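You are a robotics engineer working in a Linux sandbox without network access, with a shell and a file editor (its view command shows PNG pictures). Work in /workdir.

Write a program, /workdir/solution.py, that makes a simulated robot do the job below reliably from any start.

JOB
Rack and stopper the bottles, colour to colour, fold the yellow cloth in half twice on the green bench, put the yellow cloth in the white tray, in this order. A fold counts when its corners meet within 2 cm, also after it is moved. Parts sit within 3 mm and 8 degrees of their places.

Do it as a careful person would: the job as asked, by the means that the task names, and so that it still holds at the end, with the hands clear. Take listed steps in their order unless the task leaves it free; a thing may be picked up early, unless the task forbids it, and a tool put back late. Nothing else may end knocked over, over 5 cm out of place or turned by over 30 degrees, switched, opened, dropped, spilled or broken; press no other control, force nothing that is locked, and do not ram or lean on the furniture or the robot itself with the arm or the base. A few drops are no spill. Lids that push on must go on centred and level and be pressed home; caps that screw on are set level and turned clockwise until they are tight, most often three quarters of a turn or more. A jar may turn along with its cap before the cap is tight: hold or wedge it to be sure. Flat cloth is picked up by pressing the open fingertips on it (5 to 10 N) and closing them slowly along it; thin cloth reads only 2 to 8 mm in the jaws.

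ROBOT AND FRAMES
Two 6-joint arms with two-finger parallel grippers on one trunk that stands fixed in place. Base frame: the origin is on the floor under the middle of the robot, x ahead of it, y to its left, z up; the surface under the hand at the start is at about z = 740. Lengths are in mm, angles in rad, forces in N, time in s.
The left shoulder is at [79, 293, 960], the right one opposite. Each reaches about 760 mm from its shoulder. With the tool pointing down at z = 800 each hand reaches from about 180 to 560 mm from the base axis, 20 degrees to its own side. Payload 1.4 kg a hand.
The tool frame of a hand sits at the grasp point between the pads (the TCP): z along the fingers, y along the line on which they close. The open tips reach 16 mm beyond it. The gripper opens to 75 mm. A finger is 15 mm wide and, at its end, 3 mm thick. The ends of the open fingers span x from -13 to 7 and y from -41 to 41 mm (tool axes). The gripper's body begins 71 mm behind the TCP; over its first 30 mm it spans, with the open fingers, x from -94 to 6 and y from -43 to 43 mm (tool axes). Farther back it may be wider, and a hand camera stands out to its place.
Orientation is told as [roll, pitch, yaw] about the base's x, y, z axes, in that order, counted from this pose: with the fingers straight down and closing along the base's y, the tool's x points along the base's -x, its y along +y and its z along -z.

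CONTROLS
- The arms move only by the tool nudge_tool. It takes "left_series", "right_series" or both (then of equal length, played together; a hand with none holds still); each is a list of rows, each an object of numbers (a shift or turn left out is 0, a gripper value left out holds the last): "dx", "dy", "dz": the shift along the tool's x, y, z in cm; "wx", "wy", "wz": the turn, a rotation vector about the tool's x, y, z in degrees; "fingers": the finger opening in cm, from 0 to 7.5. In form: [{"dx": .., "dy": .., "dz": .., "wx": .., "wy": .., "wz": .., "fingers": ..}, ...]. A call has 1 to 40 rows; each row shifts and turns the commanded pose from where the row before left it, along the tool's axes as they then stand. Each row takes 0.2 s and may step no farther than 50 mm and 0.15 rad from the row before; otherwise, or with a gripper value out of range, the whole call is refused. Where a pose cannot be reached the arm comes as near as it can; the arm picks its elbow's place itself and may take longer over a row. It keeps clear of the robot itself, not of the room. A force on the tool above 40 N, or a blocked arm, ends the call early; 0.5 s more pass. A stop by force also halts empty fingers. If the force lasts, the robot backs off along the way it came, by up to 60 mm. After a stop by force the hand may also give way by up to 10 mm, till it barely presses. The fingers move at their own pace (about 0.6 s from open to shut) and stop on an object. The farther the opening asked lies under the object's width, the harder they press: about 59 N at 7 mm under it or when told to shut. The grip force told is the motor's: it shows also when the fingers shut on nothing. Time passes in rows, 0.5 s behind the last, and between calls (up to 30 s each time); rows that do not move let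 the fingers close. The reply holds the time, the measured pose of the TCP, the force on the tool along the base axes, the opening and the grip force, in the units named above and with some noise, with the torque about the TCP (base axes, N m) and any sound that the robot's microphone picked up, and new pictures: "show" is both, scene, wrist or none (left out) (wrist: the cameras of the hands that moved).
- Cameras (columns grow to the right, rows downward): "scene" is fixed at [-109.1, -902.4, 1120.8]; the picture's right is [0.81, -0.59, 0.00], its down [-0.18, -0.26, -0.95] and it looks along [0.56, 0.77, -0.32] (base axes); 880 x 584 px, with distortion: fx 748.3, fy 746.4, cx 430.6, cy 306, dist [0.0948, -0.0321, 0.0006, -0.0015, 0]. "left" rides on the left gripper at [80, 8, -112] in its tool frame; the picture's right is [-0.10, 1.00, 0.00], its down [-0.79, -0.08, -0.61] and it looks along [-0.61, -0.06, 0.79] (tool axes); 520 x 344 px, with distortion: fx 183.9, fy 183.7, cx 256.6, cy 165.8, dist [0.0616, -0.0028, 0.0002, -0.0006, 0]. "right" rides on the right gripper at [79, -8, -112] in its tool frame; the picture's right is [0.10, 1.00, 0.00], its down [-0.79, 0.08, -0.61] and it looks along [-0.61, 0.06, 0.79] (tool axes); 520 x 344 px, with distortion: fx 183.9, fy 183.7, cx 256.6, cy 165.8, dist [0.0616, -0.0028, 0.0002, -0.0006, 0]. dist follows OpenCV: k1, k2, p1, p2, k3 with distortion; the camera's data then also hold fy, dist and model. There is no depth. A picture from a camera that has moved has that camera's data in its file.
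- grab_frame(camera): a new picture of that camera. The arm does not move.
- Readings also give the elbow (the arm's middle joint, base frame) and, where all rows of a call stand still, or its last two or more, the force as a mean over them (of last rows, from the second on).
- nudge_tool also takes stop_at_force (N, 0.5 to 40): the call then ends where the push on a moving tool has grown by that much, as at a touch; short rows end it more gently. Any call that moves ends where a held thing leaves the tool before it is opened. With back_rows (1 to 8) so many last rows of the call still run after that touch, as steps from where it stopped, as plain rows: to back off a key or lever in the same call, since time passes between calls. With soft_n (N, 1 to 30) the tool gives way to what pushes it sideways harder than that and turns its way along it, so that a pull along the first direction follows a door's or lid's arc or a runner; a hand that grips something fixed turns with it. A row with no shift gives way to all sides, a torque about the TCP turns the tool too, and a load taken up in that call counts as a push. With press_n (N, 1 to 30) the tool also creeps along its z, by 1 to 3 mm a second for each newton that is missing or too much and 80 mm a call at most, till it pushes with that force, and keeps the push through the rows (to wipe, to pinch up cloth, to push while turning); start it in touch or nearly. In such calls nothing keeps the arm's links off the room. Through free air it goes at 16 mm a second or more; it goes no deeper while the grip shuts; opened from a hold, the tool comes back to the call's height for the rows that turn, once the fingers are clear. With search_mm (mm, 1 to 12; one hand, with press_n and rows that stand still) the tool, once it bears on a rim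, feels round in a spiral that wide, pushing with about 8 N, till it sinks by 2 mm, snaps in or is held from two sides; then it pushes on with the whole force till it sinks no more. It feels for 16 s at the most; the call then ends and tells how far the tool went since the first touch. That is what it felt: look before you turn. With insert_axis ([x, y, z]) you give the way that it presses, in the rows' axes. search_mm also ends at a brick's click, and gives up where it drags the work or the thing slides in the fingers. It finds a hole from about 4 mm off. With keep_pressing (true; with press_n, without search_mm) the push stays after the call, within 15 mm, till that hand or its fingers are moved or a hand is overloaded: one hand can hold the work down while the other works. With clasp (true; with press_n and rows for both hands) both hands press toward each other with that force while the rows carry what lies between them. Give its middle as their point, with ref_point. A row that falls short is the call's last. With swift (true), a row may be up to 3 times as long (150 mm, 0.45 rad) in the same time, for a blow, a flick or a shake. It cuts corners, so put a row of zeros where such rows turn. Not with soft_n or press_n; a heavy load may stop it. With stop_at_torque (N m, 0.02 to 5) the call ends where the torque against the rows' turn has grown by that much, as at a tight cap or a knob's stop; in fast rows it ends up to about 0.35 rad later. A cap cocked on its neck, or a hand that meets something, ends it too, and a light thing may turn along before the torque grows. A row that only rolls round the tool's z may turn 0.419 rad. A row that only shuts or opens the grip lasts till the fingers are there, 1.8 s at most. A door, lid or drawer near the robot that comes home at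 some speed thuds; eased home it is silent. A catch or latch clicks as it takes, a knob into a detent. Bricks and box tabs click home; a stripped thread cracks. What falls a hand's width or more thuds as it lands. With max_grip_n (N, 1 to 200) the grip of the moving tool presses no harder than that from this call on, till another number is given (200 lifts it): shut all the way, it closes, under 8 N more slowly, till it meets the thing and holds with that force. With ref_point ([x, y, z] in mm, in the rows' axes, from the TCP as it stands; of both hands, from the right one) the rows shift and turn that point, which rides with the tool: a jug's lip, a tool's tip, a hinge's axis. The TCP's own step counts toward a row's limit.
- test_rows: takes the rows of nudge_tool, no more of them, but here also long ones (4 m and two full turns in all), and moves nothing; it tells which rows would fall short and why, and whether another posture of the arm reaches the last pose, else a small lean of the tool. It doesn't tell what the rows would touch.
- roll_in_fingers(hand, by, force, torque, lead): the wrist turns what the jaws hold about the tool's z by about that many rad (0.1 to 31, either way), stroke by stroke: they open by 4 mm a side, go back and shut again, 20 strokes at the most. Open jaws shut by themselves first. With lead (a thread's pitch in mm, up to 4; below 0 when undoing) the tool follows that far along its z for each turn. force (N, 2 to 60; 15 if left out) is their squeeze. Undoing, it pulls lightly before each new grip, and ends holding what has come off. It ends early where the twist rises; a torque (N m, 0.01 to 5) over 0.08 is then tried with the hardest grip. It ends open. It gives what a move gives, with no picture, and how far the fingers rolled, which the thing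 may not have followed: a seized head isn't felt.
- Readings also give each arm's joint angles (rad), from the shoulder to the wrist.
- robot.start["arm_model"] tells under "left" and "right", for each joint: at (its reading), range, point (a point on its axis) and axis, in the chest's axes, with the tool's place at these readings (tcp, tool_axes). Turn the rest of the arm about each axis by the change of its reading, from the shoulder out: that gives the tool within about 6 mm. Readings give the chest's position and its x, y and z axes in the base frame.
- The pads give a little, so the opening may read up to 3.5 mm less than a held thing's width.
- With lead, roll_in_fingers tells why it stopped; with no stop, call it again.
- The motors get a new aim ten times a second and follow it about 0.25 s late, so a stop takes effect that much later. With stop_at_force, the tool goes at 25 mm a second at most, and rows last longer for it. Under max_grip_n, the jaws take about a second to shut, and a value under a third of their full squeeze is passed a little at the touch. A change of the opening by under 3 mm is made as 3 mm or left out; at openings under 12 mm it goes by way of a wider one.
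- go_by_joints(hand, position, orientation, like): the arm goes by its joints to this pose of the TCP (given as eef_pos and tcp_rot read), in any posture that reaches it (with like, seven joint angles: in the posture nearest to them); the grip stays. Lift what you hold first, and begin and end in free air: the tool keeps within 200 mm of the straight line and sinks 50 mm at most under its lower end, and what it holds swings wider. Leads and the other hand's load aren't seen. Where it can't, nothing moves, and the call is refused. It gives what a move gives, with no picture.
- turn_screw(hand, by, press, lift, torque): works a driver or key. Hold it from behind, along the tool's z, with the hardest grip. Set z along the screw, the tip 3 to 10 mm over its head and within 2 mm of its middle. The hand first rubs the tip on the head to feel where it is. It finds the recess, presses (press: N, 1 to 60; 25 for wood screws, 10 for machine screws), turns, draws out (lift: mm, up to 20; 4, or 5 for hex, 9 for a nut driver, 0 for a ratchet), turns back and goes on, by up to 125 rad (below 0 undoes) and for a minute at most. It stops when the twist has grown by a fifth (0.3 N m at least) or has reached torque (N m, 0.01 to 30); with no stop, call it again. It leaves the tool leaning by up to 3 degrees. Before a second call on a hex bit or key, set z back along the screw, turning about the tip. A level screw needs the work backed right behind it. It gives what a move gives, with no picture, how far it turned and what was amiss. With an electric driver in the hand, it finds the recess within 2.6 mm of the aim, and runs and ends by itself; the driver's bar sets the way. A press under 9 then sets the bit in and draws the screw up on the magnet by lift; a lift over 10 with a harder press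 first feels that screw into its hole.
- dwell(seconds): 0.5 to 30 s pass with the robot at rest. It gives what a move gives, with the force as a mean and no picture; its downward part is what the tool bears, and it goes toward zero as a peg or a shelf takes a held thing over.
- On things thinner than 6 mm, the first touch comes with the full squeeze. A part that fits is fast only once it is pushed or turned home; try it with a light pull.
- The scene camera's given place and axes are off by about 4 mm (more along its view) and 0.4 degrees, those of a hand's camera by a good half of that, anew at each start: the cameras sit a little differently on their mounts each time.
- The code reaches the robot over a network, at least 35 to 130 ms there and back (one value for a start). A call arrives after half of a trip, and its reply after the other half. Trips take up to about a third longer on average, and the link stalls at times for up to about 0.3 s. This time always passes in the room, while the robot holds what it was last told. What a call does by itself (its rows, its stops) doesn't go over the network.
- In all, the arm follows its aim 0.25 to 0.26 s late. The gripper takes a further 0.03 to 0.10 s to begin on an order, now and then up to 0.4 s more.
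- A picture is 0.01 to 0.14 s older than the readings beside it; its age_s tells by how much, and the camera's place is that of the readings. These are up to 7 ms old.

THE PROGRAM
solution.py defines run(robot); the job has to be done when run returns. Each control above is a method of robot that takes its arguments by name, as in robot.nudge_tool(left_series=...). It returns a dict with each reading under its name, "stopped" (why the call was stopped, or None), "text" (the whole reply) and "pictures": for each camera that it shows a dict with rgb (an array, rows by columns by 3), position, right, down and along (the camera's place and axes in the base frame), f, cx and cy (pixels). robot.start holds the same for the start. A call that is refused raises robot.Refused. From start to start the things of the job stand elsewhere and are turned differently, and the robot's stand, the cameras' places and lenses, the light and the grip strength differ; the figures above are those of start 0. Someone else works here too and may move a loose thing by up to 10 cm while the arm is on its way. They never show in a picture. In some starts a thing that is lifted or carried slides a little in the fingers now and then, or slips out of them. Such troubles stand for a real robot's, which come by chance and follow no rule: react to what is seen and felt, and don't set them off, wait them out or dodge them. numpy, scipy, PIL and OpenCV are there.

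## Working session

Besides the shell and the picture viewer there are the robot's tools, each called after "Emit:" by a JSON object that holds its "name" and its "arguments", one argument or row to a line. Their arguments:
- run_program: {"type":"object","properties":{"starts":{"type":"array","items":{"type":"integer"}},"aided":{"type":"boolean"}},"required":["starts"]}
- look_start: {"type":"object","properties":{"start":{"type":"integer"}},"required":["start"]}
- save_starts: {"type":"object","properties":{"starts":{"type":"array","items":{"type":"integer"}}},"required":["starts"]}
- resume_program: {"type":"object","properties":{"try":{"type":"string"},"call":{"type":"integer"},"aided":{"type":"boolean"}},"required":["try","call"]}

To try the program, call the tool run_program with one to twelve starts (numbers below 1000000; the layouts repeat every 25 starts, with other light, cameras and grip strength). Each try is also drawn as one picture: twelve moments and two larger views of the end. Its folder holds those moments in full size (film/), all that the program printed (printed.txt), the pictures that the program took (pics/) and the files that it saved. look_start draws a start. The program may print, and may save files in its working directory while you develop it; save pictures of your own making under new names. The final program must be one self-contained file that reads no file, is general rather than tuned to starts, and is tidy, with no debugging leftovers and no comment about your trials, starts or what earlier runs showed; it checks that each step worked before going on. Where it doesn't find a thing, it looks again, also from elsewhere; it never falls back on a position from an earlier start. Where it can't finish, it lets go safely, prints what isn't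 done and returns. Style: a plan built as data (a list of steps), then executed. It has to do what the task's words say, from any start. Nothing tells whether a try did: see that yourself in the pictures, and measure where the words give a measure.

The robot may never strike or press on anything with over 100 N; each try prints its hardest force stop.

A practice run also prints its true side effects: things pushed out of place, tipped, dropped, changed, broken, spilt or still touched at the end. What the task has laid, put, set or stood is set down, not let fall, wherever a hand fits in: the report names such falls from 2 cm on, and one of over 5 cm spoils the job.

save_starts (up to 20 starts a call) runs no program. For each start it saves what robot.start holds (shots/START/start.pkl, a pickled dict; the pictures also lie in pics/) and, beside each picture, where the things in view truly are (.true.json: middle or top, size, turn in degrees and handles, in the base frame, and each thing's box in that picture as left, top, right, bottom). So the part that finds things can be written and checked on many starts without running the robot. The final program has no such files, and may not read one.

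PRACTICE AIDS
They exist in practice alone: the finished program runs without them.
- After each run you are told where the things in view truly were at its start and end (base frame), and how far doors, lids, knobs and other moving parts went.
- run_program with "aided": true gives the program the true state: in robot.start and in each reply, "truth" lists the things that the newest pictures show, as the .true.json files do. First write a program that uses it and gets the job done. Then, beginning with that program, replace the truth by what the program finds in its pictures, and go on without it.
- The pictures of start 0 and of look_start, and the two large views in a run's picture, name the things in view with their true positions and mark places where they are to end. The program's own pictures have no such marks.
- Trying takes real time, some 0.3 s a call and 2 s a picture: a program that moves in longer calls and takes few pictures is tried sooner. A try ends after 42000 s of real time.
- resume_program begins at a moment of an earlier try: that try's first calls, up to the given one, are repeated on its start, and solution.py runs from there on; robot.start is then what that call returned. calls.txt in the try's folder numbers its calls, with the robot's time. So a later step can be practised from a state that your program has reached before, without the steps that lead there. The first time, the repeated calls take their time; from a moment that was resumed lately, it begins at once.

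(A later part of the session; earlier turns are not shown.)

```bash
cd /workdir/dev; cat m1_base.py m2_vision.py
```

```text
"""Rack and stopper three bottles, fold a cloth twice and lay it in a tray."""
import cv2
import numpy as np
from scipy.ndimage import gaussian_filter1d, map_coordinates
from scipy.spatial.transform import Rotation

BENCH = 740.0
UP = np.array([0.0, 0.0, 1.0])
FINGERS_DOWN = np.diag([-1.0, 1.0, -1.0])
SIDES = ("left", "right")
COLOURS = ("red", "blue", "black")


class Trouble(Exception):
    """A step did not work out."""


# ---------------------------------------------------------------- geometry

def turn(vector):
    return cv2.Rodrigues(np.array(vector, float))[0]


def turn_of(matrix):
    return Rotation.from_matrix(matrix).as_rotvec()


def pose(position, axes=np.eye(3)):
    frame = np.eye(4)
    frame[:3, :3], frame[:3, 3] = axes, position
    return frame


def inverse(frame):
    return pose(-frame[:3, :3].T @ frame[:3, 3], frame[:3, :3].T)


def apply(frame, points):
    return np.asarray(points, float) @ frame[:3, :3].T + frame[:3, 3]


def shifted(frame, shift, rotation=(0, 0, 0)):
    """The frame moved, and turned about its own origin, in the outer axes."""
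    return pose(frame[:3, 3] + shift, turn(rotation) @ frame[:3, :3])


def gap(a, b):
    """Shift and turn that lead from frame a to frame b."""
    return np.r_[b[:3, 3] - a[:3, 3], turn_of(b[:3, :3] @ a[:3, :3].T)]


def unit(vectors):
    return vectors / np.maximum(np.linalg.norm(vectors, axis=-1, keepdims=True), 1e-9)


def bearing(vector):
    return float(np.degrees(np.arctan2(vector[1], vector[0])))


def aim(tilt, heading, roll=0.0):
    """Tool axes with the fingers leaning toward a heading and, by roll, to its left; they close across it."""
    return Rotation.from_euler("yxz", [-tilt, roll, heading], degrees=True).as_matrix() @ FINGERS_DOWN


def toward(heading):
    return np.array([np.cos(np.radians(heading)), np.sin(np.radians(heading))])


def circle(radius, height, angles):
    return np.c_[radius * np.cos(angles), radius * np.sin(angles), np.full(len(angles), height)]


def line(a, b, step=30.0, rows=None):
    """Poses from a to b, about a step apart, that ease in and out."""
    way = gap(a, b)
    length = max(np.linalg.norm(way[:3]), 300 * np.linalg.norm(way[3:]))
    rows = rows or int(np.ceil(1.3 * length / step)) + 1
    time = np.arange(1, rows + 1) / rows
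    share = 0.4 * time + 0.6 * time * time * (3 - 2 * time)
    return [shifted(a, s * way[:3], s * way[3:]) for s in share]


# ---------------------------------------------------------------- arms

class Arm:
    """One arm: its joints, what its readings are off by, and how it trails its command."""

    JOINTS = [0, 1, 3, 4, 5, 6]
    OFFSET, SAG, BASE, SLACK, MOUNT = slice(0, 6), slice(6, 9), slice(9, 15), slice(15, 21), slice(21, 27)
    SPREAD = np.r_[np.radians([1.5, 2, 2, 4, 2.5, 2.5]), np.radians([0.7, 0.7, 0.7]),
                   5, 5, 6, np.radians([0.7, 0.7, 0.3]),
                   1.2, 1.2, 1.2, np.radians([0.3, 0.3, 0.3]),
                   1.5, 1.5, 1.5, np.radians([0.2, 0.2, 0.2])]
    STIFFNESS = np.array([80e3, 80e3, 80e3, 40e3, 10e3, 10e3])
    FRICTION = np.radians([0.28, 0.75, 0.75, 0.55, 0.35, 0.35])

    def __init__(self, side, start):
        model = start["arm_model"][side]
        chest = pose(start["chest position"], np.array(start["chest axes"]).T)
        self.side = side
        self.home = np.array(model["at"])[self.JOINTS]
        self.range = np.array(model["range"])[self.JOINTS]
        self.points = apply(chest, np.array(model["point"])[self.JOINTS])
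        self.axes = unit(np.array(model["axis"])[self.JOINTS] @ chest[:3, :3].T)
        self.tool = chest @ pose(model["tcp"], Rotation.from_matrix(np.array(model["tool_axes"]).T).as_matrix())
        self.base = self.points[0]
        self.error = np.zeros(len(self.SPREAD))
        # The readings are nearly right in position in the middle of the reach, whatever the joints' offsets.
        middle = pose(self.base + [400, 0, -100], FINGERS_DOWN)
        self.trim = np.c_[self.jacobian(self.solve(middle, self.home)[0])[1][:3],
                          np.cross(np.eye(3), middle[:3, 3] - self.base).T]
        self.lag = np.array([-self.FRICTION, self.FRICTION])
        self.take(start)
        self.command = self.read
        self.lead = np.zeros(6)
        self.adrift = False
        self.push = self.push_wanted = 0.0
        self.load = None

    def take(self, reply):
        side = self.side
        self.q = np.array(reply[side + "_joint angles"])[self.JOINTS]
        self.read = pose(reply[side + "_eef_pos"],
                         Rotation.from_euler("xyz", reply[side + "_tcp_rot"]).as_matrix() @ FINGERS_DOWN)
        self.q = self.solve(self.read, self.q)[0]
        self.width = reply[side + "_grip_width"]
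        self.force = np.array(reply[side + "_contact_force"])

    def chain(self, q):
        """The tool's pose at these joint angles, and each joint's point and axis."""
        frame, points, axes = np.eye(4), [], []
        for point, axis, angle in zip(self.points, self.axes, q - self.home):
            points.append(frame[:3, :3] @ point + frame[:3, 3])
            axes.append(frame[:3, :3] @ axis)
            rotation = turn(axis * angle)
            frame = frame @ pose(point - rotation @ point, rotation)
        return frame @ self.tool, np.array(points), np.array(axes)

    def jacobian(self, q):
        tool, points, axes = self.chain(q)
        return tool, np.vstack([np.cross(axes, tool[:3, 3] - points).T, axes.T])

    def solve(self, goal, q):
        """Joint angles that read as this pose, and how far they fall short."""
        weight = np.array([1, 1, 1, 200, 200, 200])
        for _ in range(40):
            tool, jacobian = self.jacobian(q)
            miss = gap(tool, goal) * weight
            if np.linalg.norm(miss) < 0.02:
                break
            jacobian = jacobian * weight[:, None]
            change = jacobian.T @ np.linalg.solve(jacobian @ jacobian.T + 20 * np.eye(6), miss)
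            q = np.clip(q + change * min(1, 0.3 / np.abs(change).max()), *self.range.T)
        return q, np.linalg.norm(miss)

    def truly(self, q, error=None):
        """Where the tool truly is when the joints read q."""
        error = self.error if error is None else error
        tool, points, _ = self.chain(q)
        outward = unit((points[3] - self.base) * [1, 1, 0])
        levers = np.array([(points[3] - points[1]) / 400, (points[2] - points[3]) / 250,
                           (points[3] - tool[:3, 3]) / 150]) @ outward
        sag = np.r_[0, levers * error[self.SAG], 0, 0]
        tool = self.chain(q + error[self.OFFSET] + sag)[0]
        base, slack = error[self.BASE], error[self.SLACK]
        trim = self.trim @ np.r_[error[self.OFFSET], base[3:]]
        tool = pose(self.base + base[:3] - trim, turn(base[3:])) @ pose(-self.base) @ tool
        return shifted(tool, slack[:3], slack[3:])

    @property
    def pose(self):
        return self.truly(self.q)

    def joints_for(self, goal, q=None):
        """Joint readings at which the tool truly has this pose, and how far they fall short."""
        q, miss = self.q if q is None else q, 0.0
        for _ in range(3):
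            q, miss = self.solve(self.chain(q)[0] @ inverse(self.truly(q)) @ goal, q)
        return q, miss

    def room(self, goal):
        """How far, in degrees, the joints stay from their limits and from a stretched elbow."""
        seed = self.home.copy()
        seed[0] = self.axes[0, 2] * np.radians(self.heading_to(goal[:3, 3]))
        q, miss = self.joints_for(goal, seed)
        if miss > 1:
            return -miss
        return float(np.degrees(min(np.min(q - self.range[:, 0]), np.min(self.range[:, 1] - q), q[2] - 0.35)))

    def heading_to(self, point):
        return bearing(np.asarray(point)[:2] - self.base[:2])

    def rows_to(self, postures, leads):
        """Rows for nudge_tool that command these postures, with the push changing evenly to the one wanted."""
        rows, command = [], self.command
        pushes = np.linspace(self.push, self.push_wanted, len(postures) + 1)[1:]
        self.push = self.push_wanted
        for q, lead, push in zip(postures, leads, pushes):
            goal = self.chain(q + lead - push * self.jacobian(q)[1][2] / self.STIFFNESS)[0]
            step = inverse(command) @ goal
            shift, rotation = step[:3, 3], turn_of(step[:3, :3])
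            excess = max(np.linalg.norm(shift) / 49, np.linalg.norm(rotation) / 0.147, 1)
            shift, rotation = shift / excess, rotation / excess
            command = command @ pose(shift, turn(rotation))
            rows.append(dict(zip(("dx", "dy", "dz", "wx", "wy", "wz"),
                                 map(float, np.r_[shift / 10, np.degrees(rotation)]))))
        self.command = command
        return rows

    def plan(self, path):
        """Postures along a path, each with the lead that makes up for the joints' friction."""
        postures, leads, q, lead = [], [], self.q, self.lead
        for goal in path:
            last, (q, miss) = q, self.joints_for(goal, q)
            if miss > 2 or q[2] < min(0.45, last[2]):
                raise Trouble(f"the {self.side} arm cannot reach {goal[:3, 3].round()}")
            share = np.minimum(np.abs(q - last) / np.radians(0.15), 1)
            lead = lead + share * (np.where(q > last, self.lag[1], self.lag[0]) - lead)
            postures.append(q)
            leads.append(lead)
        return postures, leads

    def stretch(self):
        """How far each joint's command lies beyond its reading."""
        return self.solve(self.command, self.q)[0] - self.q

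    def learn(self, motion):
        """Note how the joints trailed in a free move that ended with this motion."""
        if self.adrift:
            self.command, self.adrift = self.chain(self.q + self.lead)[0], False
        stretch = self.stretch()
        for joint in np.flatnonzero(np.abs(motion) > np.radians(0.4)):
            way = int(motion[joint] > 0)
            change = np.clip(stretch[joint] - self.lag[way, joint], -0.012, 0.012)
            self.lag[way, joint] += 0.5 * change
            self.lag[1 - way, joint] += 0.15 * change


# ---------------------------------------------------------------- pictures

FINGER_TIP = np.array([[6, 0, 16], [6, 3, 16], [-8, 0, 16], [6, 8, -15], [6, 0, -15], [-24, 0, -15]])
FINGER_ROOT = np.array([[6, 8, -15], [6, 0, -15], [-24, 0, -15], [6, 24, -50], [6, 27, -66], [6, 0, -66],
                        [-88, 0, -66]])
PALM = np.array([[8, -64, -60], [8, 64, -60], [8, -45, -105], [8, 45, -105], [-30, -45, -150], [-30, 45, -150]])
EDGE_WEIGHTS = {"red": (1, -0.6, -0.6), "blue": (-1, -0.1, 0.8), "black": (-0.4, -0.4, -0.3),
                "white": (1.5, -1.6, 0.1), "yellow": (1, -0.3, -0.7)}
BENCH_COLOUR = np.array([127.0, 150.0, 135.0])
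WORK_AREA = np.array([[220.0, -700.0], [730.0, 620.0]])


def in_work_area(points):
    return np.all((points[:, :2] > WORK_AREA[0]) & (points[:, :2] < WORK_AREA[1]), axis=1)


def ramp(values, low, high):
    return np.clip((values - low) / (high - low), 0, 1)


def sample(image, pixels):
    return map_coordinates(image, [pixels[..., 1], pixels[..., 0]], order=1, mode="nearest")


class View:
    """A picture, the pose of its camera and what of it the grippers hide."""

    def __init__(self, picture):
        axes = np.column_stack([picture["right"], picture["down"], picture["along"]])
        self.given = pose(picture["position"], Rotation.from_matrix(axes).as_matrix())
        self.camera = self.given
        self.focal = np.array([picture["f"], picture.get("fy", picture["f"])])
        self.centre = np.array([picture["cx"], picture["cy"]])
        self.distortion = np.array(picture.get("dist", np.zeros(5)), float)
        self.rgb = self.balanced(np.asarray(picture["rgb"], np.float32))
        self.hidden = np.zeros(self.rgb.shape[:2], np.uint8)
        red, green, blue = cv2.GaussianBlur(self.rgb, (0, 0), 0.6).transpose(2, 0, 1)
        total = red + green + blue + 30
        self.shares = {
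            "red": ramp((red - np.maximum(green, blue) - abs(green - blue)) / total, 0.05, 0.13),
            "blue": ramp((blue - np.maximum(red, green)) / total, 0.025, 0.08),
            "yellow": ramp((np.minimum(red, green) - blue) / total, 0.07, 0.13) * (red > 0.95 * green),
        }
        plain = 1 - np.maximum(self.shares["red"], self.shares["blue"])
        self.shares["black"] = ramp(np.maximum(np.maximum(red, green), blue), 95, 73) * plain
        self.shares["green"] = ramp((green - np.maximum(red, blue)) / total, 0.005, 0.02)
        self.shares["white"] = (ramp((green - red) / total, 0.038, 0.018) * ramp(green, 70, 100)
                                * plain * (1 - self.shares["yellow"]))

    @staticmethod
    def balanced(rgb):
        """The picture with its brightness and colour cast set by the green bench."""
        red, green, blue = rgb.transpose(2, 0, 1)
        bench = (green > 1.07 * red) & (green > 1.04 * blue) & (green > 70)
        if bench.mean() < 0.02:
            return rgb
        return rgb * np.clip(BENCH_COLOUR / np.median(rgb[bench], axis=0), 0.7, 1.45).astype(np.float32)

    @property
    def eye(self):
        return self.camera[:3, 3]

    def project(self, points, camera=None):
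        camera = self.camera if camera is None else camera
        local = (np.asarray(points, float) - camera[:3, 3]) @ camera[:3, :3]
        depth = np.maximum(local[..., 2], 1.0)
        x, y = local[..., 0] / depth, local[..., 1] / depth
        k1, k2, p1, p2, k3 = self.distortion
        square = np.minimum(x * x + y * y, 4.0)
        radial = 1 + square * (k1 + square * (k2 + square * k3))
        return np.stack([x * radial + 2 * p1 * x * y + p2 * (square + 2 * x * x),
                         y * radial + 2 * p2 * x * y + p1 * (square + 2 * y * y)], -1) * self.focal + self.centre

    def rays(self, pixels):
        matrix = np.array([[self.focal[0], 0, self.centre[0]], [0, self.focal[1], self.centre[1]], [0, 0, 1]])
        flat = cv2.undistortPoints(np.asarray(pixels, float).reshape(-1, 1, 2), matrix, self.distortion)
        return np.c_[flat.reshape(-1, 2), np.ones(len(flat))] @ self.camera[:3, :3].T

    def on_plane(self, pixels, height):
        rays = self.rays(pixels)
        return self.eye + rays * ((height - self.eye[2]) / np.minimum(rays[:, 2], -1e-3))[:, None]

    def hide(self, points, margin=2):
        """Mark the convex hull of these points as hidden."""
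        points = points[(points - self.eye) @ self.camera[:3, 2] > 10]
        if len(points) > 2:
            hull = cv2.convexHull(np.clip(self.project(points), -4000, 4000).round().astype(np.int32))
            cv2.fillConvexPoly(self.hidden, hull, 1)
            cv2.polylines(self.hidden, [hull], True, 1, 2 * margin)

    def hide_gripper(self, tool, width, margin=2):
        for hull in (FINGER_TIP, FINGER_ROOT):
            for side in (-1, 1):
                self.hide(apply(tool, (hull + [0, width / 2, 0]) * [1, side, 1]), margin)
        self.hide(apply(tool, PALM), margin)

    def shows(self, pixels):
        size = np.array(self.hidden.shape[::-1])
        inside = np.all((pixels > 2) & (pixels < size - 3), axis=-1)
        cells = np.clip(pixels, 0, size - 1).round().astype(int)
        return inside & (self.hidden[cells[..., 1], cells[..., 0]] == 0)

    def edges(self, colour, points, inward, reach):
        """Look across an outline for the colour's edge: its pixels, normals and where there was one."""
        pixels = self.project(points)
        along = unit(self.project(points + 0.2 * np.cross(inward, unit(points - self.eye))) - pixels)
        normals = along[:, ::-1] * [-1, 1]
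        normals *= np.sign(np.sum((self.project(points + 0.2 * inward) - pixels) * normals, 1))[:, None]
        steps = np.arange(-reach - 1.5, reach + 1.51, 0.25)
        across = pixels[:, None] + steps[None, :, None] * normals[:, None]
        image = self.rgb @ np.array(EDGE_WEIGHTS[colour], np.float32)
        profile = sum(sample(image, across + k * along[:, None]) for k in (-1, 0, 1)) / 3
        slope = 4 * gaussian_filter1d(profile, 2.6, axis=1, order=1, mode="nearest")
        best, each = np.argmax(slope[:, 6:-6], 1) + 6, np.arange(len(points))
        before, peak, after = slope[each, best - 1], slope[each, best], slope[each, best + 1]
        offset = steps[best] + 0.125 * np.clip((before - after) / np.minimum(before - 2 * peak + after, -1e-6), -1, 1)
        found = pixels + offset[:, None] * normals
        sharp = (peak > 6) & (peak >= before) & (peak >= after)
        coloured = sample(self.shares[colour], found + 1.5 * normals) > 0.25
        return found, normals, sharp & coloured & self.shows(found)

    def cloth_rim(self, height=BENCH + 2):
        """The rim of the yellow patches on the bench, and where it is the cloth's own and not cut off."""
        patch = cv2.morphologyEx(((self.shares["yellow"] > 0.5) & (self.hidden == 0)).astype(np.uint8),
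                                 cv2.MORPH_OPEN, np.ones((2, 2)))
        blind = cv2.dilate(self.hidden, np.ones((7, 7)), borderValue=1)
        points, own = [np.zeros((0, 3))], [np.zeros(0, bool)]
        for contour in cv2.findContours(patch, cv2.RETR_EXTERNAL, cv2.CHAIN_APPROX_NONE)[0]:
            if cv2.contourArea(contour) > 150:
                rim = self.on_plane(contour[:, 0], height)
                if np.mean(in_work_area(rim)) > 0.8:
                    points.append(rim)
                    own.append(blind[contour[:, 0, 1], contour[:, 0, 0]] == 0)
        return np.vstack(points), np.concatenate(own)

    def cloth_corner(self, rim, own, diagonal):
        """The pixel of the cloth's corner that lies farthest along this diagonal; None if it is not in sight."""
        tip = rim[np.argmax(rim[:, :2] @ diagonal)]
        distance = np.linalg.norm(rim - tip, axis=1)
        if not own[distance < 15].all() or np.linalg.norm(tip - self.eye) > 3.5 * (self.eye[2] - BENCH):
            return None
        across, normals, offsets = np.cross(UP, np.r_[diagonal, 0]), [], []
        for side in (-1, 1):
            leg = rim[own & (distance > 10) & (distance < 40) & (side * (rim - tip) @ across > 0)]
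            if len(leg) < 4:
                return None
            along = unit(np.mean(leg - tip, axis=0))
            points, inward = tip + np.arange(6, 40, 2)[:, None] * along, side * np.cross(UP, along)
            pixels, sides, good = self.edges("yellow", points, np.tile(inward, (len(points), 1)), 3)
            good &= sample(self.shares["green"], pixels - 4 * sides) > 0.4
            if good.sum() < 7:
                return None
            found = self.on_plane(pixels[good], tip[2])[:, :2].astype(np.float32)
            dx, dy, x, y = cv2.fitLine(found, cv2.DIST_HUBER, 0, 0.01, 0.01).ravel()
            normals.append([-dy, dx])
            offsets.append(dx * y - dy * x)
        if abs(np.linalg.det(normals)) < 0.7:
            return None
        corner = np.r_[np.linalg.solve(normals, offsets), tip[2]]
        return self.project(corner) if np.linalg.norm(corner - tip) < 12 else None


# ---------------------------------------------------------------- things

RING_OUTER, RING_INNER, RING_FLOOR, RING_TOP = 28.8, 23.35, 10.0, 26.0
BOTTLE_RADIUS, BAND_LOW, BAND_HIGH, BOTTLE_SHOULDER, BOTTLE_TOP, NECK_RADIUS = 22.3, 20.0, 30.1, 42.0, 78.0, 8.5
HEAD_RADIUS, HEAD_LOW, HEAD_HIGH, STOPPER_TOP = 8.25, 13.4, 28.2, 42.0
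TRAY_HALF, TRAY_RIM, TRAY_FLOOR = np.array([135.0, 120.0]), 24.0, 4.0
DIAGONALS = {"near right": (-1, -1), "far right": (1, -1), "far left": (1, 1), "near left": (-1, 1)}


class Thing:
    """A rigid thing on the bench; place is the x, y, z of its foot and its turn about z."""

    SOLIDS = {"ring": [(RING_OUTER, RING_TOP)], "stopper": [(HEAD_RADIUS, HEAD_HIGH), (2.5, STOPPER_TOP)],
              "bottle": [(BOTTLE_RADIUS, BOTTLE_SHOULDER), (NECK_RADIUS, BOTTLE_TOP)], "tray": []}
    LEVEL = {"ring": RING_TOP, "bottle": 25.0, "stopper": 21.0, "tray": 15.0}

    def __init__(self, kind, colour):
        self.kind, self.colour = kind, colour
        self.name = f"{colour} {kind}"
        self.place = np.array([0, 0, BENCH + (TRAY_FLOOR if kind in ("bottle", "stopper") else 0), 0.0])
        self.known = self.seen = self.held = False
        self.seat = self.guest = None
        self.sightings = 0

    @property
    def foot(self):
        return self.place[:3].copy()

    @property
    def frame(self):
        return pose(self.place[:3], turn(UP * self.place[3]))

    def outline(self, eye):
        """Points on the edges of its colour as seen from eye, and the way into the colour, in its frame."""
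        return joined(self.tray_edges(eye) if self.kind == "tray" else self.round_edges(eye), eye)

    def round_edges(self, eye):
        distance, toward = np.hypot(eye[0], eye[1]), np.arctan2(eye[1], eye[0])
        angles = np.radians(np.arange(-176, 180, 16 if self.kind == "stopper" else 8))
        facing = np.cos(angles)

        def arc(radius, height, where, outward, upward):
            radial = circle(1, 0, toward + angles[where])
            return radial * radius + UP * height, np.cross(UP, radial), outward * radial + upward * UP

        def flanks(radius, low, high):
            half = np.arccos(min(radius / distance, 1))
            radial = circle(1, 0, toward + np.repeat([-half, half], 4))
            return radial * radius + np.tile(np.linspace(low + 3, high - 3, 4), 2)[:, None] * UP, UP, -radial

        if self.kind == "bottle":
            near = facing > BOTTLE_RADIUS / distance + 0.12
            return [arc(BOTTLE_RADIUS, BAND_LOW, near, 0, 1), arc(BOTTLE_RADIUS, BAND_HIGH, near, 0, -1)]
        if self.kind == "stopper":
            return [arc(HEAD_RADIUS, HEAD_LOW, facing > HEAD_RADIUS / distance + 0.1, -1, 1),
                    arc(HEAD_RADIUS, HEAD_HIGH, (facing < 0) & (facing > -0.8), -1, -1),
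                    flanks(HEAD_RADIUS, HEAD_LOW, HEAD_HIGH)]
        near = facing - RING_OUTER / distance
        pieces = [arc(RING_OUTER, RING_FLOOR, near > 0.05, -1, 1), arc(RING_OUTER, RING_TOP, near < -0.05, -1, -1)]
        if distance > 2.5 * RING_OUTER:
            pieces.append(flanks(RING_OUTER, RING_FLOOR, RING_TOP))
        if self.guest is None:
            for height, other in ((RING_TOP, RING_FLOOR), (RING_FLOOR, RING_TOP)):
                rim = circle(RING_INNER, height, toward + angles)
                through = eye + (rim - eye) * (other - eye[2]) / (height - eye[2])
                pieces.append(arc(RING_INNER, height, np.hypot(*through.T[:2]) < RING_INNER - 1.5, 1, 0))
        return pieces

    @staticmethod
    def tray_edges(eye):
        pieces = []
        for axis in (0, 1):
            for side in (-1, 1):
                outward, along = side * np.eye(3)[axis], np.eye(3)[1 - axis]
                stations = np.linspace(-1, 1, 16)[:, None] * (TRAY_HALF[1 - axis] - 20)
                if eye @ outward - TRAY_HALF[axis] < 0.35 * eye[2]:
                    pieces.append((outward * TRAY_HALF[axis] + stations * along + UP * TRAY_RIM, along, -outward))
        return pieces

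    def hides(self, points, eye, frame=None):
        """Which of these points lie behind it."""
        back = inverse(self.frame if frame is None else frame)
        eye, covered = apply(back, eye), np.zeros(len(points), bool)
        rays = apply(back, points) - eye
        square = np.sum(rays[:, :2] ** 2, 1) + 1e-9
        nearest = -(rays[:, :2] @ eye[:2]) / square
        miss = np.sum((eye[:2] + nearest[:, None] * rays[:, :2]) ** 2, 1)
        for radius, top in self.SOLIDS[self.kind]:
            half = np.sqrt(np.maximum((radius + 0.7) ** 2 - miss, 0) / square)
            enter, leave = np.maximum(nearest - half, 0), np.minimum(nearest + half, 1)
            heights = eye[2] + np.array([enter, leave]) * rays[:, 2]
            covered |= (enter < leave) & (heights.min(0) < top + 0.7) & (heights.max(0) > 0)
        return covered


class Load:
    """A thing in the fingers and its pose in the tool frame."""

    def __init__(self, thing, frame):
        self.thing, self.frame = thing, frame
        self.cover = np.diag(np.square([0.5, 0.5, 0.5, 0.008, 0.012, 0.008]))
        self.seen = self.slid = False


def finger_outline(width, eye):
    """Points on the outline of both fingertips in the tool frame, and the way into the fingers."""
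    depths, pieces = np.linspace(12, -6, 7), []
    edges = [(np.c_[np.full(7, 6.7), np.linspace(2.8, 6.0, 7), depths], (0, 0.15, -1), (0, -1, 0)),
             (np.c_[np.linspace(-8.0, -22.2, 7), np.zeros(7), depths], (-0.7, 0, -1), (0, 1, 0)),
             (np.array([[5.7, 1.2, 16], [5.7, 1.8, 16]]), (0, 1, 0), (-1, 0, 0))]
    for points, along, hint in edges:
        for mirror in np.array([[1, 1, 1], [1, -1, 1]]):
            pieces.append(((points + [0, width / 2, 0]) * mirror, along * mirror, hint * mirror))
    return joined(pieces, eye)


def joined(pieces, eye):
    """One outline from pieces of points, their direction and a hint at the inner side."""
    points, along, hint = (np.vstack([np.broadcast_to(piece[k], piece[0].shape) for piece in pieces])
                           for k in range(3))
    inward = unit(np.cross(along, points - eye))
    return points, inward * np.sign(np.sum(inward * hint, 1))[:, None]


def match(view, thing, points, inward, shifts, least=0.6):
    """How well the outline, moved by each shift, parts the thing's colour from the rest; 0 to 1."""
    depth = max(9.0 if thing.kind == "tray" else 2.2, 1.3 * np.linalg.norm(points.mean(0) - view.eye) / view.focal[0])
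    inner, outer = (view.project(points + side * depth * inward + shifts[:, None]) for side in (1, -1))
    shown = view.shows(inner) & view.shows(outer)
    share = view.shares[thing.colour]
    contrast = (sample(share, inner) * (1 - sample(share, outer))) * shown
    return contrast.sum(1) / np.maximum(shown.sum(1), least * len(points))


def filled(view, frame):
    """Whether a tray in this place would show no bench on its floor."""
    pixels = view.project(apply(frame, grid(1, 0.2) * [*TRAY_HALF - 25, 0]))
    pixels = pixels[view.shows(pixels)]
    return len(pixels) > 50 and np.mean(sample(view.shares["white"] + view.shares["yellow"], pixels) > 0.5) > 0.93


def grid(reach, step):
    steps = np.arange(-reach, reach + step / 2, step)
    x, y = np.meshgrid(steps, steps)
    return np.c_[x.ravel(), y.ravel(), np.zeros(x.size)]
```

```bash
cd /workdir/dev; cat m3_world.py m4_motion.py
```

```text
# ---------------------------------------------------------------- the world as estimated

class World:
    """A Kalman filter over the arms' errors and the things' places, fed by the hands' pictures."""

    EDGE_NOISE = 0.45

    def __init__(self, arms):
        self.arms = arms
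        self.things = {thing.name: thing for thing in
                       [Thing(kind, colour) for kind in ("ring", "bottle", "stopper") for colour in COLOURS]
                       + [Thing("tray", "white")]}
        self.corners = [Thing("corner", name) for name in DIAGONALS]
        landmarks = list(self.things.values()) + self.corners
        self.state = np.concatenate([arm.error for arm in arms.values()] + [thing.place for thing in landmarks])
        self.cover = np.eye(len(self.state))
        self.slots, start = {}, 0
        for arm in arms.values():
            slot = self.slots[arm] = np.arange(start, start + len(arm.error))
            arm.error = self.state[start:slot[-1] + 1]
            self.cover[slot, slot] = arm.SPREAD ** 2
            start += len(slot)
        for thing in landmarks:
            self.slots[thing] = np.arange(start, start + 4)
            thing.place = self.state[start:start + 4]
            start += 4
        self.last = {arm: arm.read for arm in arms.values()}
        self.mounted = set()
        self.forget_cloth()

    def __getitem__(self, name):
        return self.things[name]

    def put(self, thing, place, spread, height_spread=0.3):
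        """Forget what was known of a thing's place and assume this one."""
        slot = self.slots[thing]
        thing.place[:len(place)] = place
        self.cover[slot, :] = self.cover[:, slot] = 0
        self.cover[slot, slot] = np.square([spread, spread, height_spread, 0.3])
        thing.known = True

    def age(self, arm):
        """The play in an arm changes as it moves; things may creep a little."""
        way = gap(self.last[arm], arm.read)
        self.last[arm] = arm.read
        kept = 0.99 * np.exp(-(np.linalg.norm(way[:3]) + 200 * np.linalg.norm(way[3:])) / 120)
        slot = self.slots[arm][arm.SLACK]
        self.state[slot] *= kept
        self.cover[slot, :] *= kept
        self.cover[:, slot] *= kept
        self.cover[slot, slot] += (1 - kept ** 2) * arm.SPREAD[arm.SLACK] ** 2
        for thing in list(self.things.values()) + self.corners:
            slot = self.slots[thing][:2]
            self.cover[slot, slot] += (0.1 if thing.seat is None else 0.3) ** 2

    @staticmethod
    def camera(arm, view, error=None):
        mount = (arm.error if error is None else error)[arm.MOUNT]
        return arm.truly(arm.q, error) @ shifted(inverse(arm.read) @ view.given, mount[:3], mount[3:])

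    def slopes(self, arm, place_of):
        """How a pose that depends on the arm's errors changes with the state."""
        here, slopes = place_of(arm.error), np.zeros((6, len(self.state)))
        for k, spread in enumerate(arm.SPREAD):
            error = arm.error.copy()
            error[k] += 0.01 * spread
            slopes[:, self.slots[arm][k]] = gap(here, place_of(error)) / (0.01 * spread)
        return slopes

    @staticmethod
    def pixel_slopes(view, points, normals):
        """How the pixels of these points move along the normals as the points move."""
        pixels = view.project(points)
        return np.column_stack([np.sum((view.project(points + 0.01 * axis) - pixels) * normals, 1) / 0.01
                                for axis in np.eye(3)])

    def linearise(self, view, camera_slopes, thing, local, pixels, normals):
        points = apply(thing.frame, local)
        pull = self.pixel_slopes(view, points, normals)
        slopes = -np.c_[pull, np.cross(points - view.eye, pull)] @ camera_slopes
        slopes[:, self.slots[thing]] += np.c_[pull, np.cross(points - thing.foot, pull)[:, 2]]
        return slopes, np.sum((pixels - view.project(points)) * normals, 1)

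    def correct(self, prior, slopes, misses, noise):
        """One Gauss-Newton step from the prior state; returns the covariance that it leaves."""
        slopes, misses = slopes / noise[:, None], misses / noise
        cover = np.linalg.solve(np.eye(len(prior)) + self.cover @ slopes.T @ slopes, self.cover)
        self.state[:] = prior + cover @ slopes.T @ (misses + slopes @ (self.state - prior))
        return (cover + cover.T) / 2

    def touch(self, arm, point, height, noise=1.0):
        """Take in that this point of the tool rests at a known height."""
        self.age(arm)
        slopes = self.slopes(arm, lambda error: arm.truly(arm.q, error) @ pose(point))[2:3]
        miss = np.array([height - apply(arm.pose, point)[2]])
        self.cover = self.correct(self.state.copy(), slopes, miss, np.array([noise]))

    def outline(self, view, thing, frame=None):
        """The thing's outline in the base frame, without what other things hide."""
        frame = thing.frame if frame is None else frame
        local, inward = thing.outline(apply(inverse(frame), view.eye))
        points = apply(frame, local)
        clear = np.ones(len(points), bool)
        for other in self.things.values():
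            if other is not thing and other.known and not other.held and other is not thing.seat:
                clear &= ~other.hides(points, view.eye)
        for arm in self.arms.values():
            if arm.load and arm.load.thing is not thing:
                clear &= ~arm.load.thing.hides(points, view.eye, arm.pose @ arm.load.frame)
        return points[clear], inward[clear] @ frame[:3, :3].T

    def search_near(self, view, thing, reach):
        """The best place near the one assumed, its score, and what share of the outline is in sight."""
        points, inward = self.outline(view, thing)
        shown = np.sum(view.shows(view.project(points)))
        if shown < (10 if thing.kind == "stopper" else 18):
            return thing.place, 0.0, 0.0
        shifts = grid(reach, max(1.0, reach / 12))
        scores = match(view, thing, points, inward, shifts, 0.8 * shown / len(points))
        best = np.argmax(scores - 0.1 * np.linalg.norm(shifts, axis=1) / reach)
        whole = len(thing.outline(apply(inverse(thing.frame), view.eye))[0])
        return thing.place + np.r_[shifts[best], 0], scores[best], shown / whole

    def search_all(self, view, thing):
        """The best place anywhere on the bench, and its score."""
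        rows, columns = np.nonzero((view.shares[thing.colour] > 0.6) & (view.hidden == 0))
        best = (thing.place.copy(), 0.0)
        if len(rows) < 8:
            return best
        spots = view.on_plane(np.c_[columns, rows], thing.place[2] + thing.LEVEL[thing.kind])[:, :2]
        spots = spots[in_work_area(spots)]
        tray = thing.kind == "tray"
        spots = spots[np.linalg.norm(spots - view.eye[:2], axis=1) < 450]
        if thing.known:
            spots = spots[np.linalg.norm(spots - thing.place[:2], axis=1) < (330 if tray else 160)]
        cells, counts = np.unique(np.round(spots / (70 if tray else 30)), axis=0, return_counts=True)
        shifts = grid(36, 4) if tray else grid(30, 1.5)
        for cell in cells[counts >= (60 if tray else 4)]:
            for angle in np.radians(np.arange(-90, 90, 6)) if tray else [0.0]:
                frame = pose(np.r_[cell * (70 if tray else 30), thing.place[2]], turn(UP * angle))
                local, inward = thing.outline(apply(inverse(frame), view.eye))
                pick = slice(None, None, 1 if thing.kind == "stopper" else 2)
                scores = match(view, thing, apply(frame, local[pick]), inward[pick] @ frame[:3, :3].T, shifts)
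                for other in self.things.values():
                    if other is not thing and other.known and not other.held and other.colour == thing.colour:
                        apart = other.SOLIDS[other.kind][0][0] + thing.SOLIDS[thing.kind][0][0] + 6
                        scores[np.linalg.norm((frame[:3, 3] + shifts - other.foot)[:, :2], axis=1) < apart] = 0
                frame = shifted(frame, shifts[scores.argmax()])
                if scores.max() > best[1] and (not tray or filled(view, frame)):
                    best = np.r_[frame[:3, 3], angle], scores.max()
        return best

    def sight(self, view, thing, camera_slopes):
        """Where the picture roughly shows the thing, or None; a thing that was moved is placed anew."""
        if thing.known:
            spot = apply(thing.frame, [[0, 0, thing.LEVEL[thing.kind]]] * 2)
            pull = self.pixel_slopes(view, spot, np.eye(2))
            slopes = self.linearise(view, camera_slopes, thing, spot - thing.foot, np.zeros((2, 2)), np.eye(2))[0]
            slopes = np.linalg.pinv(pull[:, :2], 1e-3) @ slopes
            doubt = np.sqrt(np.linalg.eigvalsh(slopes @ self.cover @ slopes.T)[-1])
            place, score, in_sight = self.search_near(view, thing, np.clip(3 * doubt + 2, 4, 45))
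            if score > 0.45:
                return place
            if in_sight < 0.6 or thing.seat is not None:
                return None
        if thing.kind in ("bottle", "stopper") and not self[thing.colour + " ring"].known:
            return None
        place, score = self.search_all(view, thing)
        if score < 0.62:
            return None
        moved = thing.known and thing.kind in ("bottle", "stopper")
        thing.sightings = 0
        self.put(thing, place, 100, 2.0 if moved else 0.3)
        return place

    def observe(self, arm, picture, kinds=("ring", "bottle", "stopper")):
        """Take in a picture of this arm's camera and return its view."""
        self.age(arm)
        view = View(picture)
        if arm not in self.mounted and arm.width > 70:
            self.find_mount(arm, view)
        view.camera = self.camera(arm, view)
        view.hide_gripper(arm.pose, arm.width)
        for other in self.arms.values():
            if other is not arm:
                view.hide_gripper(other.pose, other.width, 6)
        camera_slopes = self.slopes(arm, lambda error: self.camera(arm, view, error))
        sighted = {}
        for thing in self.things.values():
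            thing.seen = False
            place = self.sight(view, thing, camera_slopes) if thing.kind in kinds and not thing.held else None
            if place is not None:
                level = np.array([[0, 0, thing.LEVEL[thing.kind]]] * 2)
                sighted[thing] = level, view.project(level + place[:3]), np.eye(2)
        prior, cover = self.state.copy(), self.cover
        for reaches in ((0, 0), (0, 0), (3, 9), (2, 5), (1.5, 3), (1.5, 2)):
            rows = []
            for thing, rough in sighted.items():
                reach = reaches[thing.kind == "tray"]
                marks = self.marks(view, thing, reach) if reach else rough
                thing.seen = marks is not None
                if thing.seen:
                    slopes, misses = self.linearise(view, camera_slopes, thing, *marks)
                    noise = self.EDGE_NOISE * np.hypot(1, 4 * misses / reach) if reach else np.full(2, 1.5)
                    rows.append((slopes, misses, noise * (1.5 if thing.kind == "tray" else 1)))
            if not rows:
                self.state[:], cover = prior, self.cover
                break
            slopes, misses, noise = (np.concatenate(part) for part in zip(*rows))
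            cover = self.correct(prior, slopes, misses, noise)
            view.camera = self.camera(arm, view)
        self.cover = cover
        view.camera = self.camera(arm, view)
        for thing in sighted:
            thing.sightings += thing.seen
        if "corner" in kinds:
            self.find_corners(arm, view, camera_slopes)
        if arm.load:
            self.find_load(arm, view)
        return view

    def forget_cloth(self, heights=(2, 2, 2, 2)):
        """The cloth has been handled: its corners lie elsewhere, about this high over the bench."""
        for corner, height in zip(self.corners, heights):
            corner.known, corner.sightings, corner.place[2] = False, 0, BENCH + height
            corner.rest = height

    @property
    def cloth(self):
        """The x and y of the cloth's corners: near right, far right, far left, near left."""
        return np.array([corner.place[:2] for corner in self.corners])

    def find_corners(self, arm, view, camera_slopes):
        """Take in the corners of the cloth that the picture shows; if it was moved, start anew."""
        rim, own = view.cloth_rim()
        found = {}
        for corner, diagonal in zip(self.corners, DIAGONALS.values()):
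            pixel = view.cloth_corner(rim, own, diagonal) if len(rim) else None
            corner.seen = pixel is not None
            if corner.seen:
                found[corner] = pixel

        def rows(corner):
            slopes, misses = self.linearise(view, camera_slopes, corner, np.zeros((2, 3)), found[corner], np.eye(2))
            blur = (0.4 + 0.15 * corner.rest) * view.focal[0] / np.linalg.norm(corner.foot - view.eye)
            return slopes, misses, np.full(2, np.hypot(0.5, blur))

        for corner in found:
            if corner.known:
                slopes, misses, noise = rows(corner)
                if misses @ np.linalg.solve(slopes @ self.cover @ slopes.T + np.diag(noise ** 2), misses) > 30:
                    self.forget_cloth([each.rest for each in self.corners])
        for corner, pixel in found.items():
            if not corner.known:
                self.put(corner, view.on_plane([pixel], BENCH + corner.rest)[0], 100, 1.5 + 0.4 * corner.rest)
            corner.sightings += 1
        prior, cover = self.state.copy(), self.cover
        for _ in range(3 if found else 0):
            cover = self.correct(prior, *(np.concatenate(part) for part in zip(*map(rows, found))))
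            view.camera = self.camera(arm, view)
        self.cover = cover

    def find_mount(self, arm, view):
        """Tell from the fingertips in its picture how the camera sits on the hand."""
        prior, slot = self.state.copy(), self.slots[arm][arm.MOUNT]
        for reach in (6.0, 4.0, 2.0, 1.5):
            view.camera = inverse(arm.pose) @ self.camera(arm, view)
            points, inward = finger_outline(arm.width, view.eye)
            pixels, normals, good = view.edges("black", points, inward, reach)
            pull = self.pixel_slopes(view, points, normals)
            slopes = np.zeros((len(points), len(prior)))
            slopes[:, slot] = -np.c_[pull, np.cross(points - view.eye, pull)]
            misses = np.sum((pixels - view.project(points)) * normals, 1)
            noise = np.where(good, 0.4, 1e3) * np.sqrt(1 + (misses / (0.4 * reach)) ** 2)
            cover = self.correct(prior, slopes, misses, noise)
        if np.mean(good & (np.abs(misses) < 0.5)) > 0.8:
            self.cover = cover
            self.mounted.add(arm)
        else:
            self.state[:] = prior

    def find_load(self, arm, view):
        """Measure how the held thing sits in the fingers; it may have slid."""
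        load, tool = arm.load, arm.pose
        thing, middle = load.thing, UP * load.thing.LEVEL[load.thing.kind]
        centred, best = load.frame @ pose(middle), None
        shifts = grid(12, 0.75)[:, [0, 2, 1]]
        for swing in np.radians([0, -8, 8, -16, 16, -25, 25]):
            frame = shifted(centred, 0, [0, swing, 0])
            points, inward = self.outline(view, thing, tool @ frame @ pose(-middle))
            if len(points):
                scores = match(view, thing, points, inward, shifts @ tool[:3, :3].T)
                scores -= 0.012 * np.linalg.norm(shifts, axis=1) + 0.4 * abs(swing)
                if best is None or scores.max() > best[0]:
                    best = scores.max(), shifted(frame, shifts[scores.argmax()])
        load.seen = load.slid = False
        if best is None or best[0] < 0.25:
            return
        loose = np.diag(np.square([3, 0.3, 3, 0.005, 0.1, 0.005]))
        for cover in (load.cover + 1e-4 * loose, load.cover + loose):
            frame = best[1]
            for reach in (2.5, 1.5, 1.5, 1.5):
                marks = self.marks(view, thing, reach, tool @ frame @ pose(-middle))
                if marks is None:
                    break
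                points = apply(tool @ frame, marks[0] - middle)
                pull = self.pixel_slopes(view, points, marks[2]) @ tool[:3, :3]
                slopes = np.c_[pull, np.cross((marks[0] - middle) @ frame[:3, :3].T, pull)]
                misses = np.sum((marks[1] - view.project(points)) * marks[2], 1)
                noise = self.EDGE_NOISE * np.sqrt(1 + (misses / (0.25 * reach)) ** 2)
                weighted = slopes / noise[:, None]
                after = np.linalg.inv(np.linalg.inv(cover) + weighted.T @ weighted)
                change = after @ weighted.T @ ((misses + slopes @ gap(centred, frame)) / noise)
                frame = shifted(centred, change[:3], change[3:])
            load.seen = marks is not None
            if load.seen and (load.slid or change @ np.linalg.solve(cover, change) < 9):
                load.frame, load.cover = frame @ pose(-middle), after + np.diag(np.square([0.15] * 3 + [0.003] * 3))
                return
            load.slid = True

    def marks(self, view, thing, reach, frame=None):
        """The edges found for a thing: points in its frame, pixels and normals; None if too few."""
        frame = thing.frame if frame is None else frame
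        points, inward = self.outline(view, thing, frame)
        shown = view.shows(view.project(points))
        if shown.sum() < 6:
            return None
        pixels, normals, good = view.edges(thing.colour, points[shown], inward[shown], reach)
        if good.sum() < max(6, 0.45 * shown.sum()):
            return None
        return apply(inverse(frame), points[shown][good]), pixels[good], normals[good]


# ---------------------------------------------------------------- moving and looking

class Cell:
    """The robot with its two arms and what it knows of the bench."""

    def __init__(self, robot):
        self.robot = robot
        self.arms = {side: Arm(side, robot.start) for side in SIDES}
        self.left, self.right = self.arms["left"], self.arms["right"]
        self.world = World(self.arms)
        self.reply = robot.start

    def send(self, rows, **options):
        """Play the rows of each arm; True if they ran to their end."""
        self.reply = self.robot.nudge_tool(**{arm.side + "_series": series for arm, series in rows.items()},
                                           **options)
        for arm in self.arms.values():
            arm.take(self.reply)
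        short = "out of reach" in self.reply["text"]
        astray = any(np.linalg.norm(gap(arm.read, arm.command)[:3]) > 60 for arm in rows)
        if self.reply["stopped"] or short or astray:
            for arm in rows:
                arm.command, arm.lead, arm.adrift = arm.read, np.zeros(6), True
                arm.push = arm.push_wanted = 0.0
        if short or (astray and not self.reply["stopped"]):
            raise Trouble("an arm did not get where it was sent")
        return not self.reply["stopped"]

    def glide(self, paths, fingers=None, free=True, **options):
        """Lead the tools along paths of equal length, one pose to a row."""
        plans = {arm: arm.plan(path) for arm, path in paths.items()}
        starts = {arm: arm.q for arm in paths}
        count = len(next(iter(paths.values())))
        for first in range(0, count, 40):
            rows = {}
            for arm, (postures, leads) in plans.items():
                rows[arm] = arm.rows_to(postures[first:first + 40], leads[first:first + 40])
                arm.lead = leads[first + len(rows[arm]) - 1]
                if fingers is not None:
                    rows[arm][0]["fingers"] = fingers / 10
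            if not self.send(rows, **options):
                return False
        for arm, (postures, _) in plans.items():
            if free:
                arm.learn(postures[-1] - (postures[-4] if count > 3 else starts[arm]))
        return True

    def move_both(self, goals, step=30.0, rows=None, **options):
        rows = rows or max(len(line(arm.pose, goal, step)) for arm, goal in goals.items())
        return self.glide({arm: line(arm.pose, goal, rows=rows) for arm, goal in goals.items()}, **options)

    def park(self, *arms):
        """Lift these hands and take them to their own sides, out of the way."""
        for arm in arms:
            self.rise(arm, BENCH + 170)
        self.move_both({arm: pose([arm.base[0] + 250, 1.05 * arm.base[1], BENCH + 200], aim(15, 0)) for arm in arms},
                       step=40, fingers=75)

    def move(self, arm, *goals, step=30.0, **options):
        path = [arm.pose]
        for goal in goals:
            path += line(path[-1], goal, step)
        return self.glide({arm: path[1:]}, **options)

    def settle(self, arm, goal, point=(0, 0, 0), tolerance=0.7, tries=6):
        """Coax the joints until this point of the tool is where the goal puts it."""
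        for _ in range(tries):
            miss = apply(goal, point) - apply(arm.pose, point)
            if np.linalg.norm(miss * [1, 1, 0.4]) < tolerance and np.linalg.norm(gap(arm.pose, goal)[3:]) < 0.02:
                return True
            twist = gap(arm.pose, goal)[3:]
            weight = np.array([1, 1, 0.5, 40, 40, 25])
            tool, jacobian = arm.jacobian(arm.q)
            jacobian[:3] += np.cross(jacobian[3:].T, tool[:3, :3] @ point).T
            jacobian *= weight[:, None]
            need = np.linalg.solve(jacobian.T @ jacobian + 30 ** 2 * np.eye(6),
                                   jacobian.T @ (np.r_[miss, twist] * weight))
            stretch = arm.stretch()
            lead = np.where(need > 0, np.maximum(stretch, 0.8 * arm.lag[1]), np.minimum(stretch, 0.8 * arm.lag[0]))
            arm.lead = np.where(np.abs(need) > np.radians(0.05), lead, stretch)
            if not self.send({arm: arm.rows_to([arm.q + need / 2, arm.q + need], [arm.lead] * 2)}):
                break
        return False

    def grip(self, arms, opening, rows=2, **options):
        self.send({arm: [{"fingers": opening / 10}] + [{}] * rows for arm in arms}, **options)

    def look(self, arm, kinds=("ring", "bottle", "stopper")):
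        return self.look_both([arm], kinds)[0]

    def look_both(self, arms, kinds):
        self.send({arm: [{}] for arm in arms}, show="wrist")
        return [self.world.observe(arm, self.reply["pictures"][arm.side], kinds) for arm in arms]

    def push(self, arms, force):
        """Press down with this force from where the tools are."""
        for arm in arms:
            arm.push_wanted = force
        self.send({arm: arm.rows_to([arm.q] * 3, [arm.lead] * 3) for arm in arms})

    def trace(self, stations, step=10.0, **options):
        """Lead the tools at an even pace through stations, each a pose for every arm."""
        paths = {arm: [arm.pose] for arm in stations[0]}
        for station in stations:
            ways = {arm: gap(paths[arm][-1], goal) for arm, goal in station.items()}
            length = max(max(np.linalg.norm(way[:3]), 200 * np.linalg.norm(way[3:])) for way in ways.values())
            shares = np.linspace(0, 1, max(2, int(np.ceil(length / step))) + 1)[1:]
            for arm, way in ways.items():
                paths[arm] += [shifted(paths[arm][-1], share * way[:3], share * way[3:]) for share in shares]
        return self.glide({arm: path[1:] for arm, path in paths.items()}, **options)

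    def rise(self, arm, height, **options):
        """Go up to this height of the tool, if it is lower; at full reach, draw back on the way."""
        goal = shifted(arm.pose, UP * (height - arm.pose[2, 3]))
        if arm.pose[2, 3] < height - 3:
            outward = unit((goal[:3, 3] - arm.base) * [1, 1, 0])
            for _ in range(8):
                if arm.room(goal) < 10:
                    goal = shifted(goal, -5 * outward, 0.06 * np.cross(outward, UP))
            self.move(arm, goal, **options)
```

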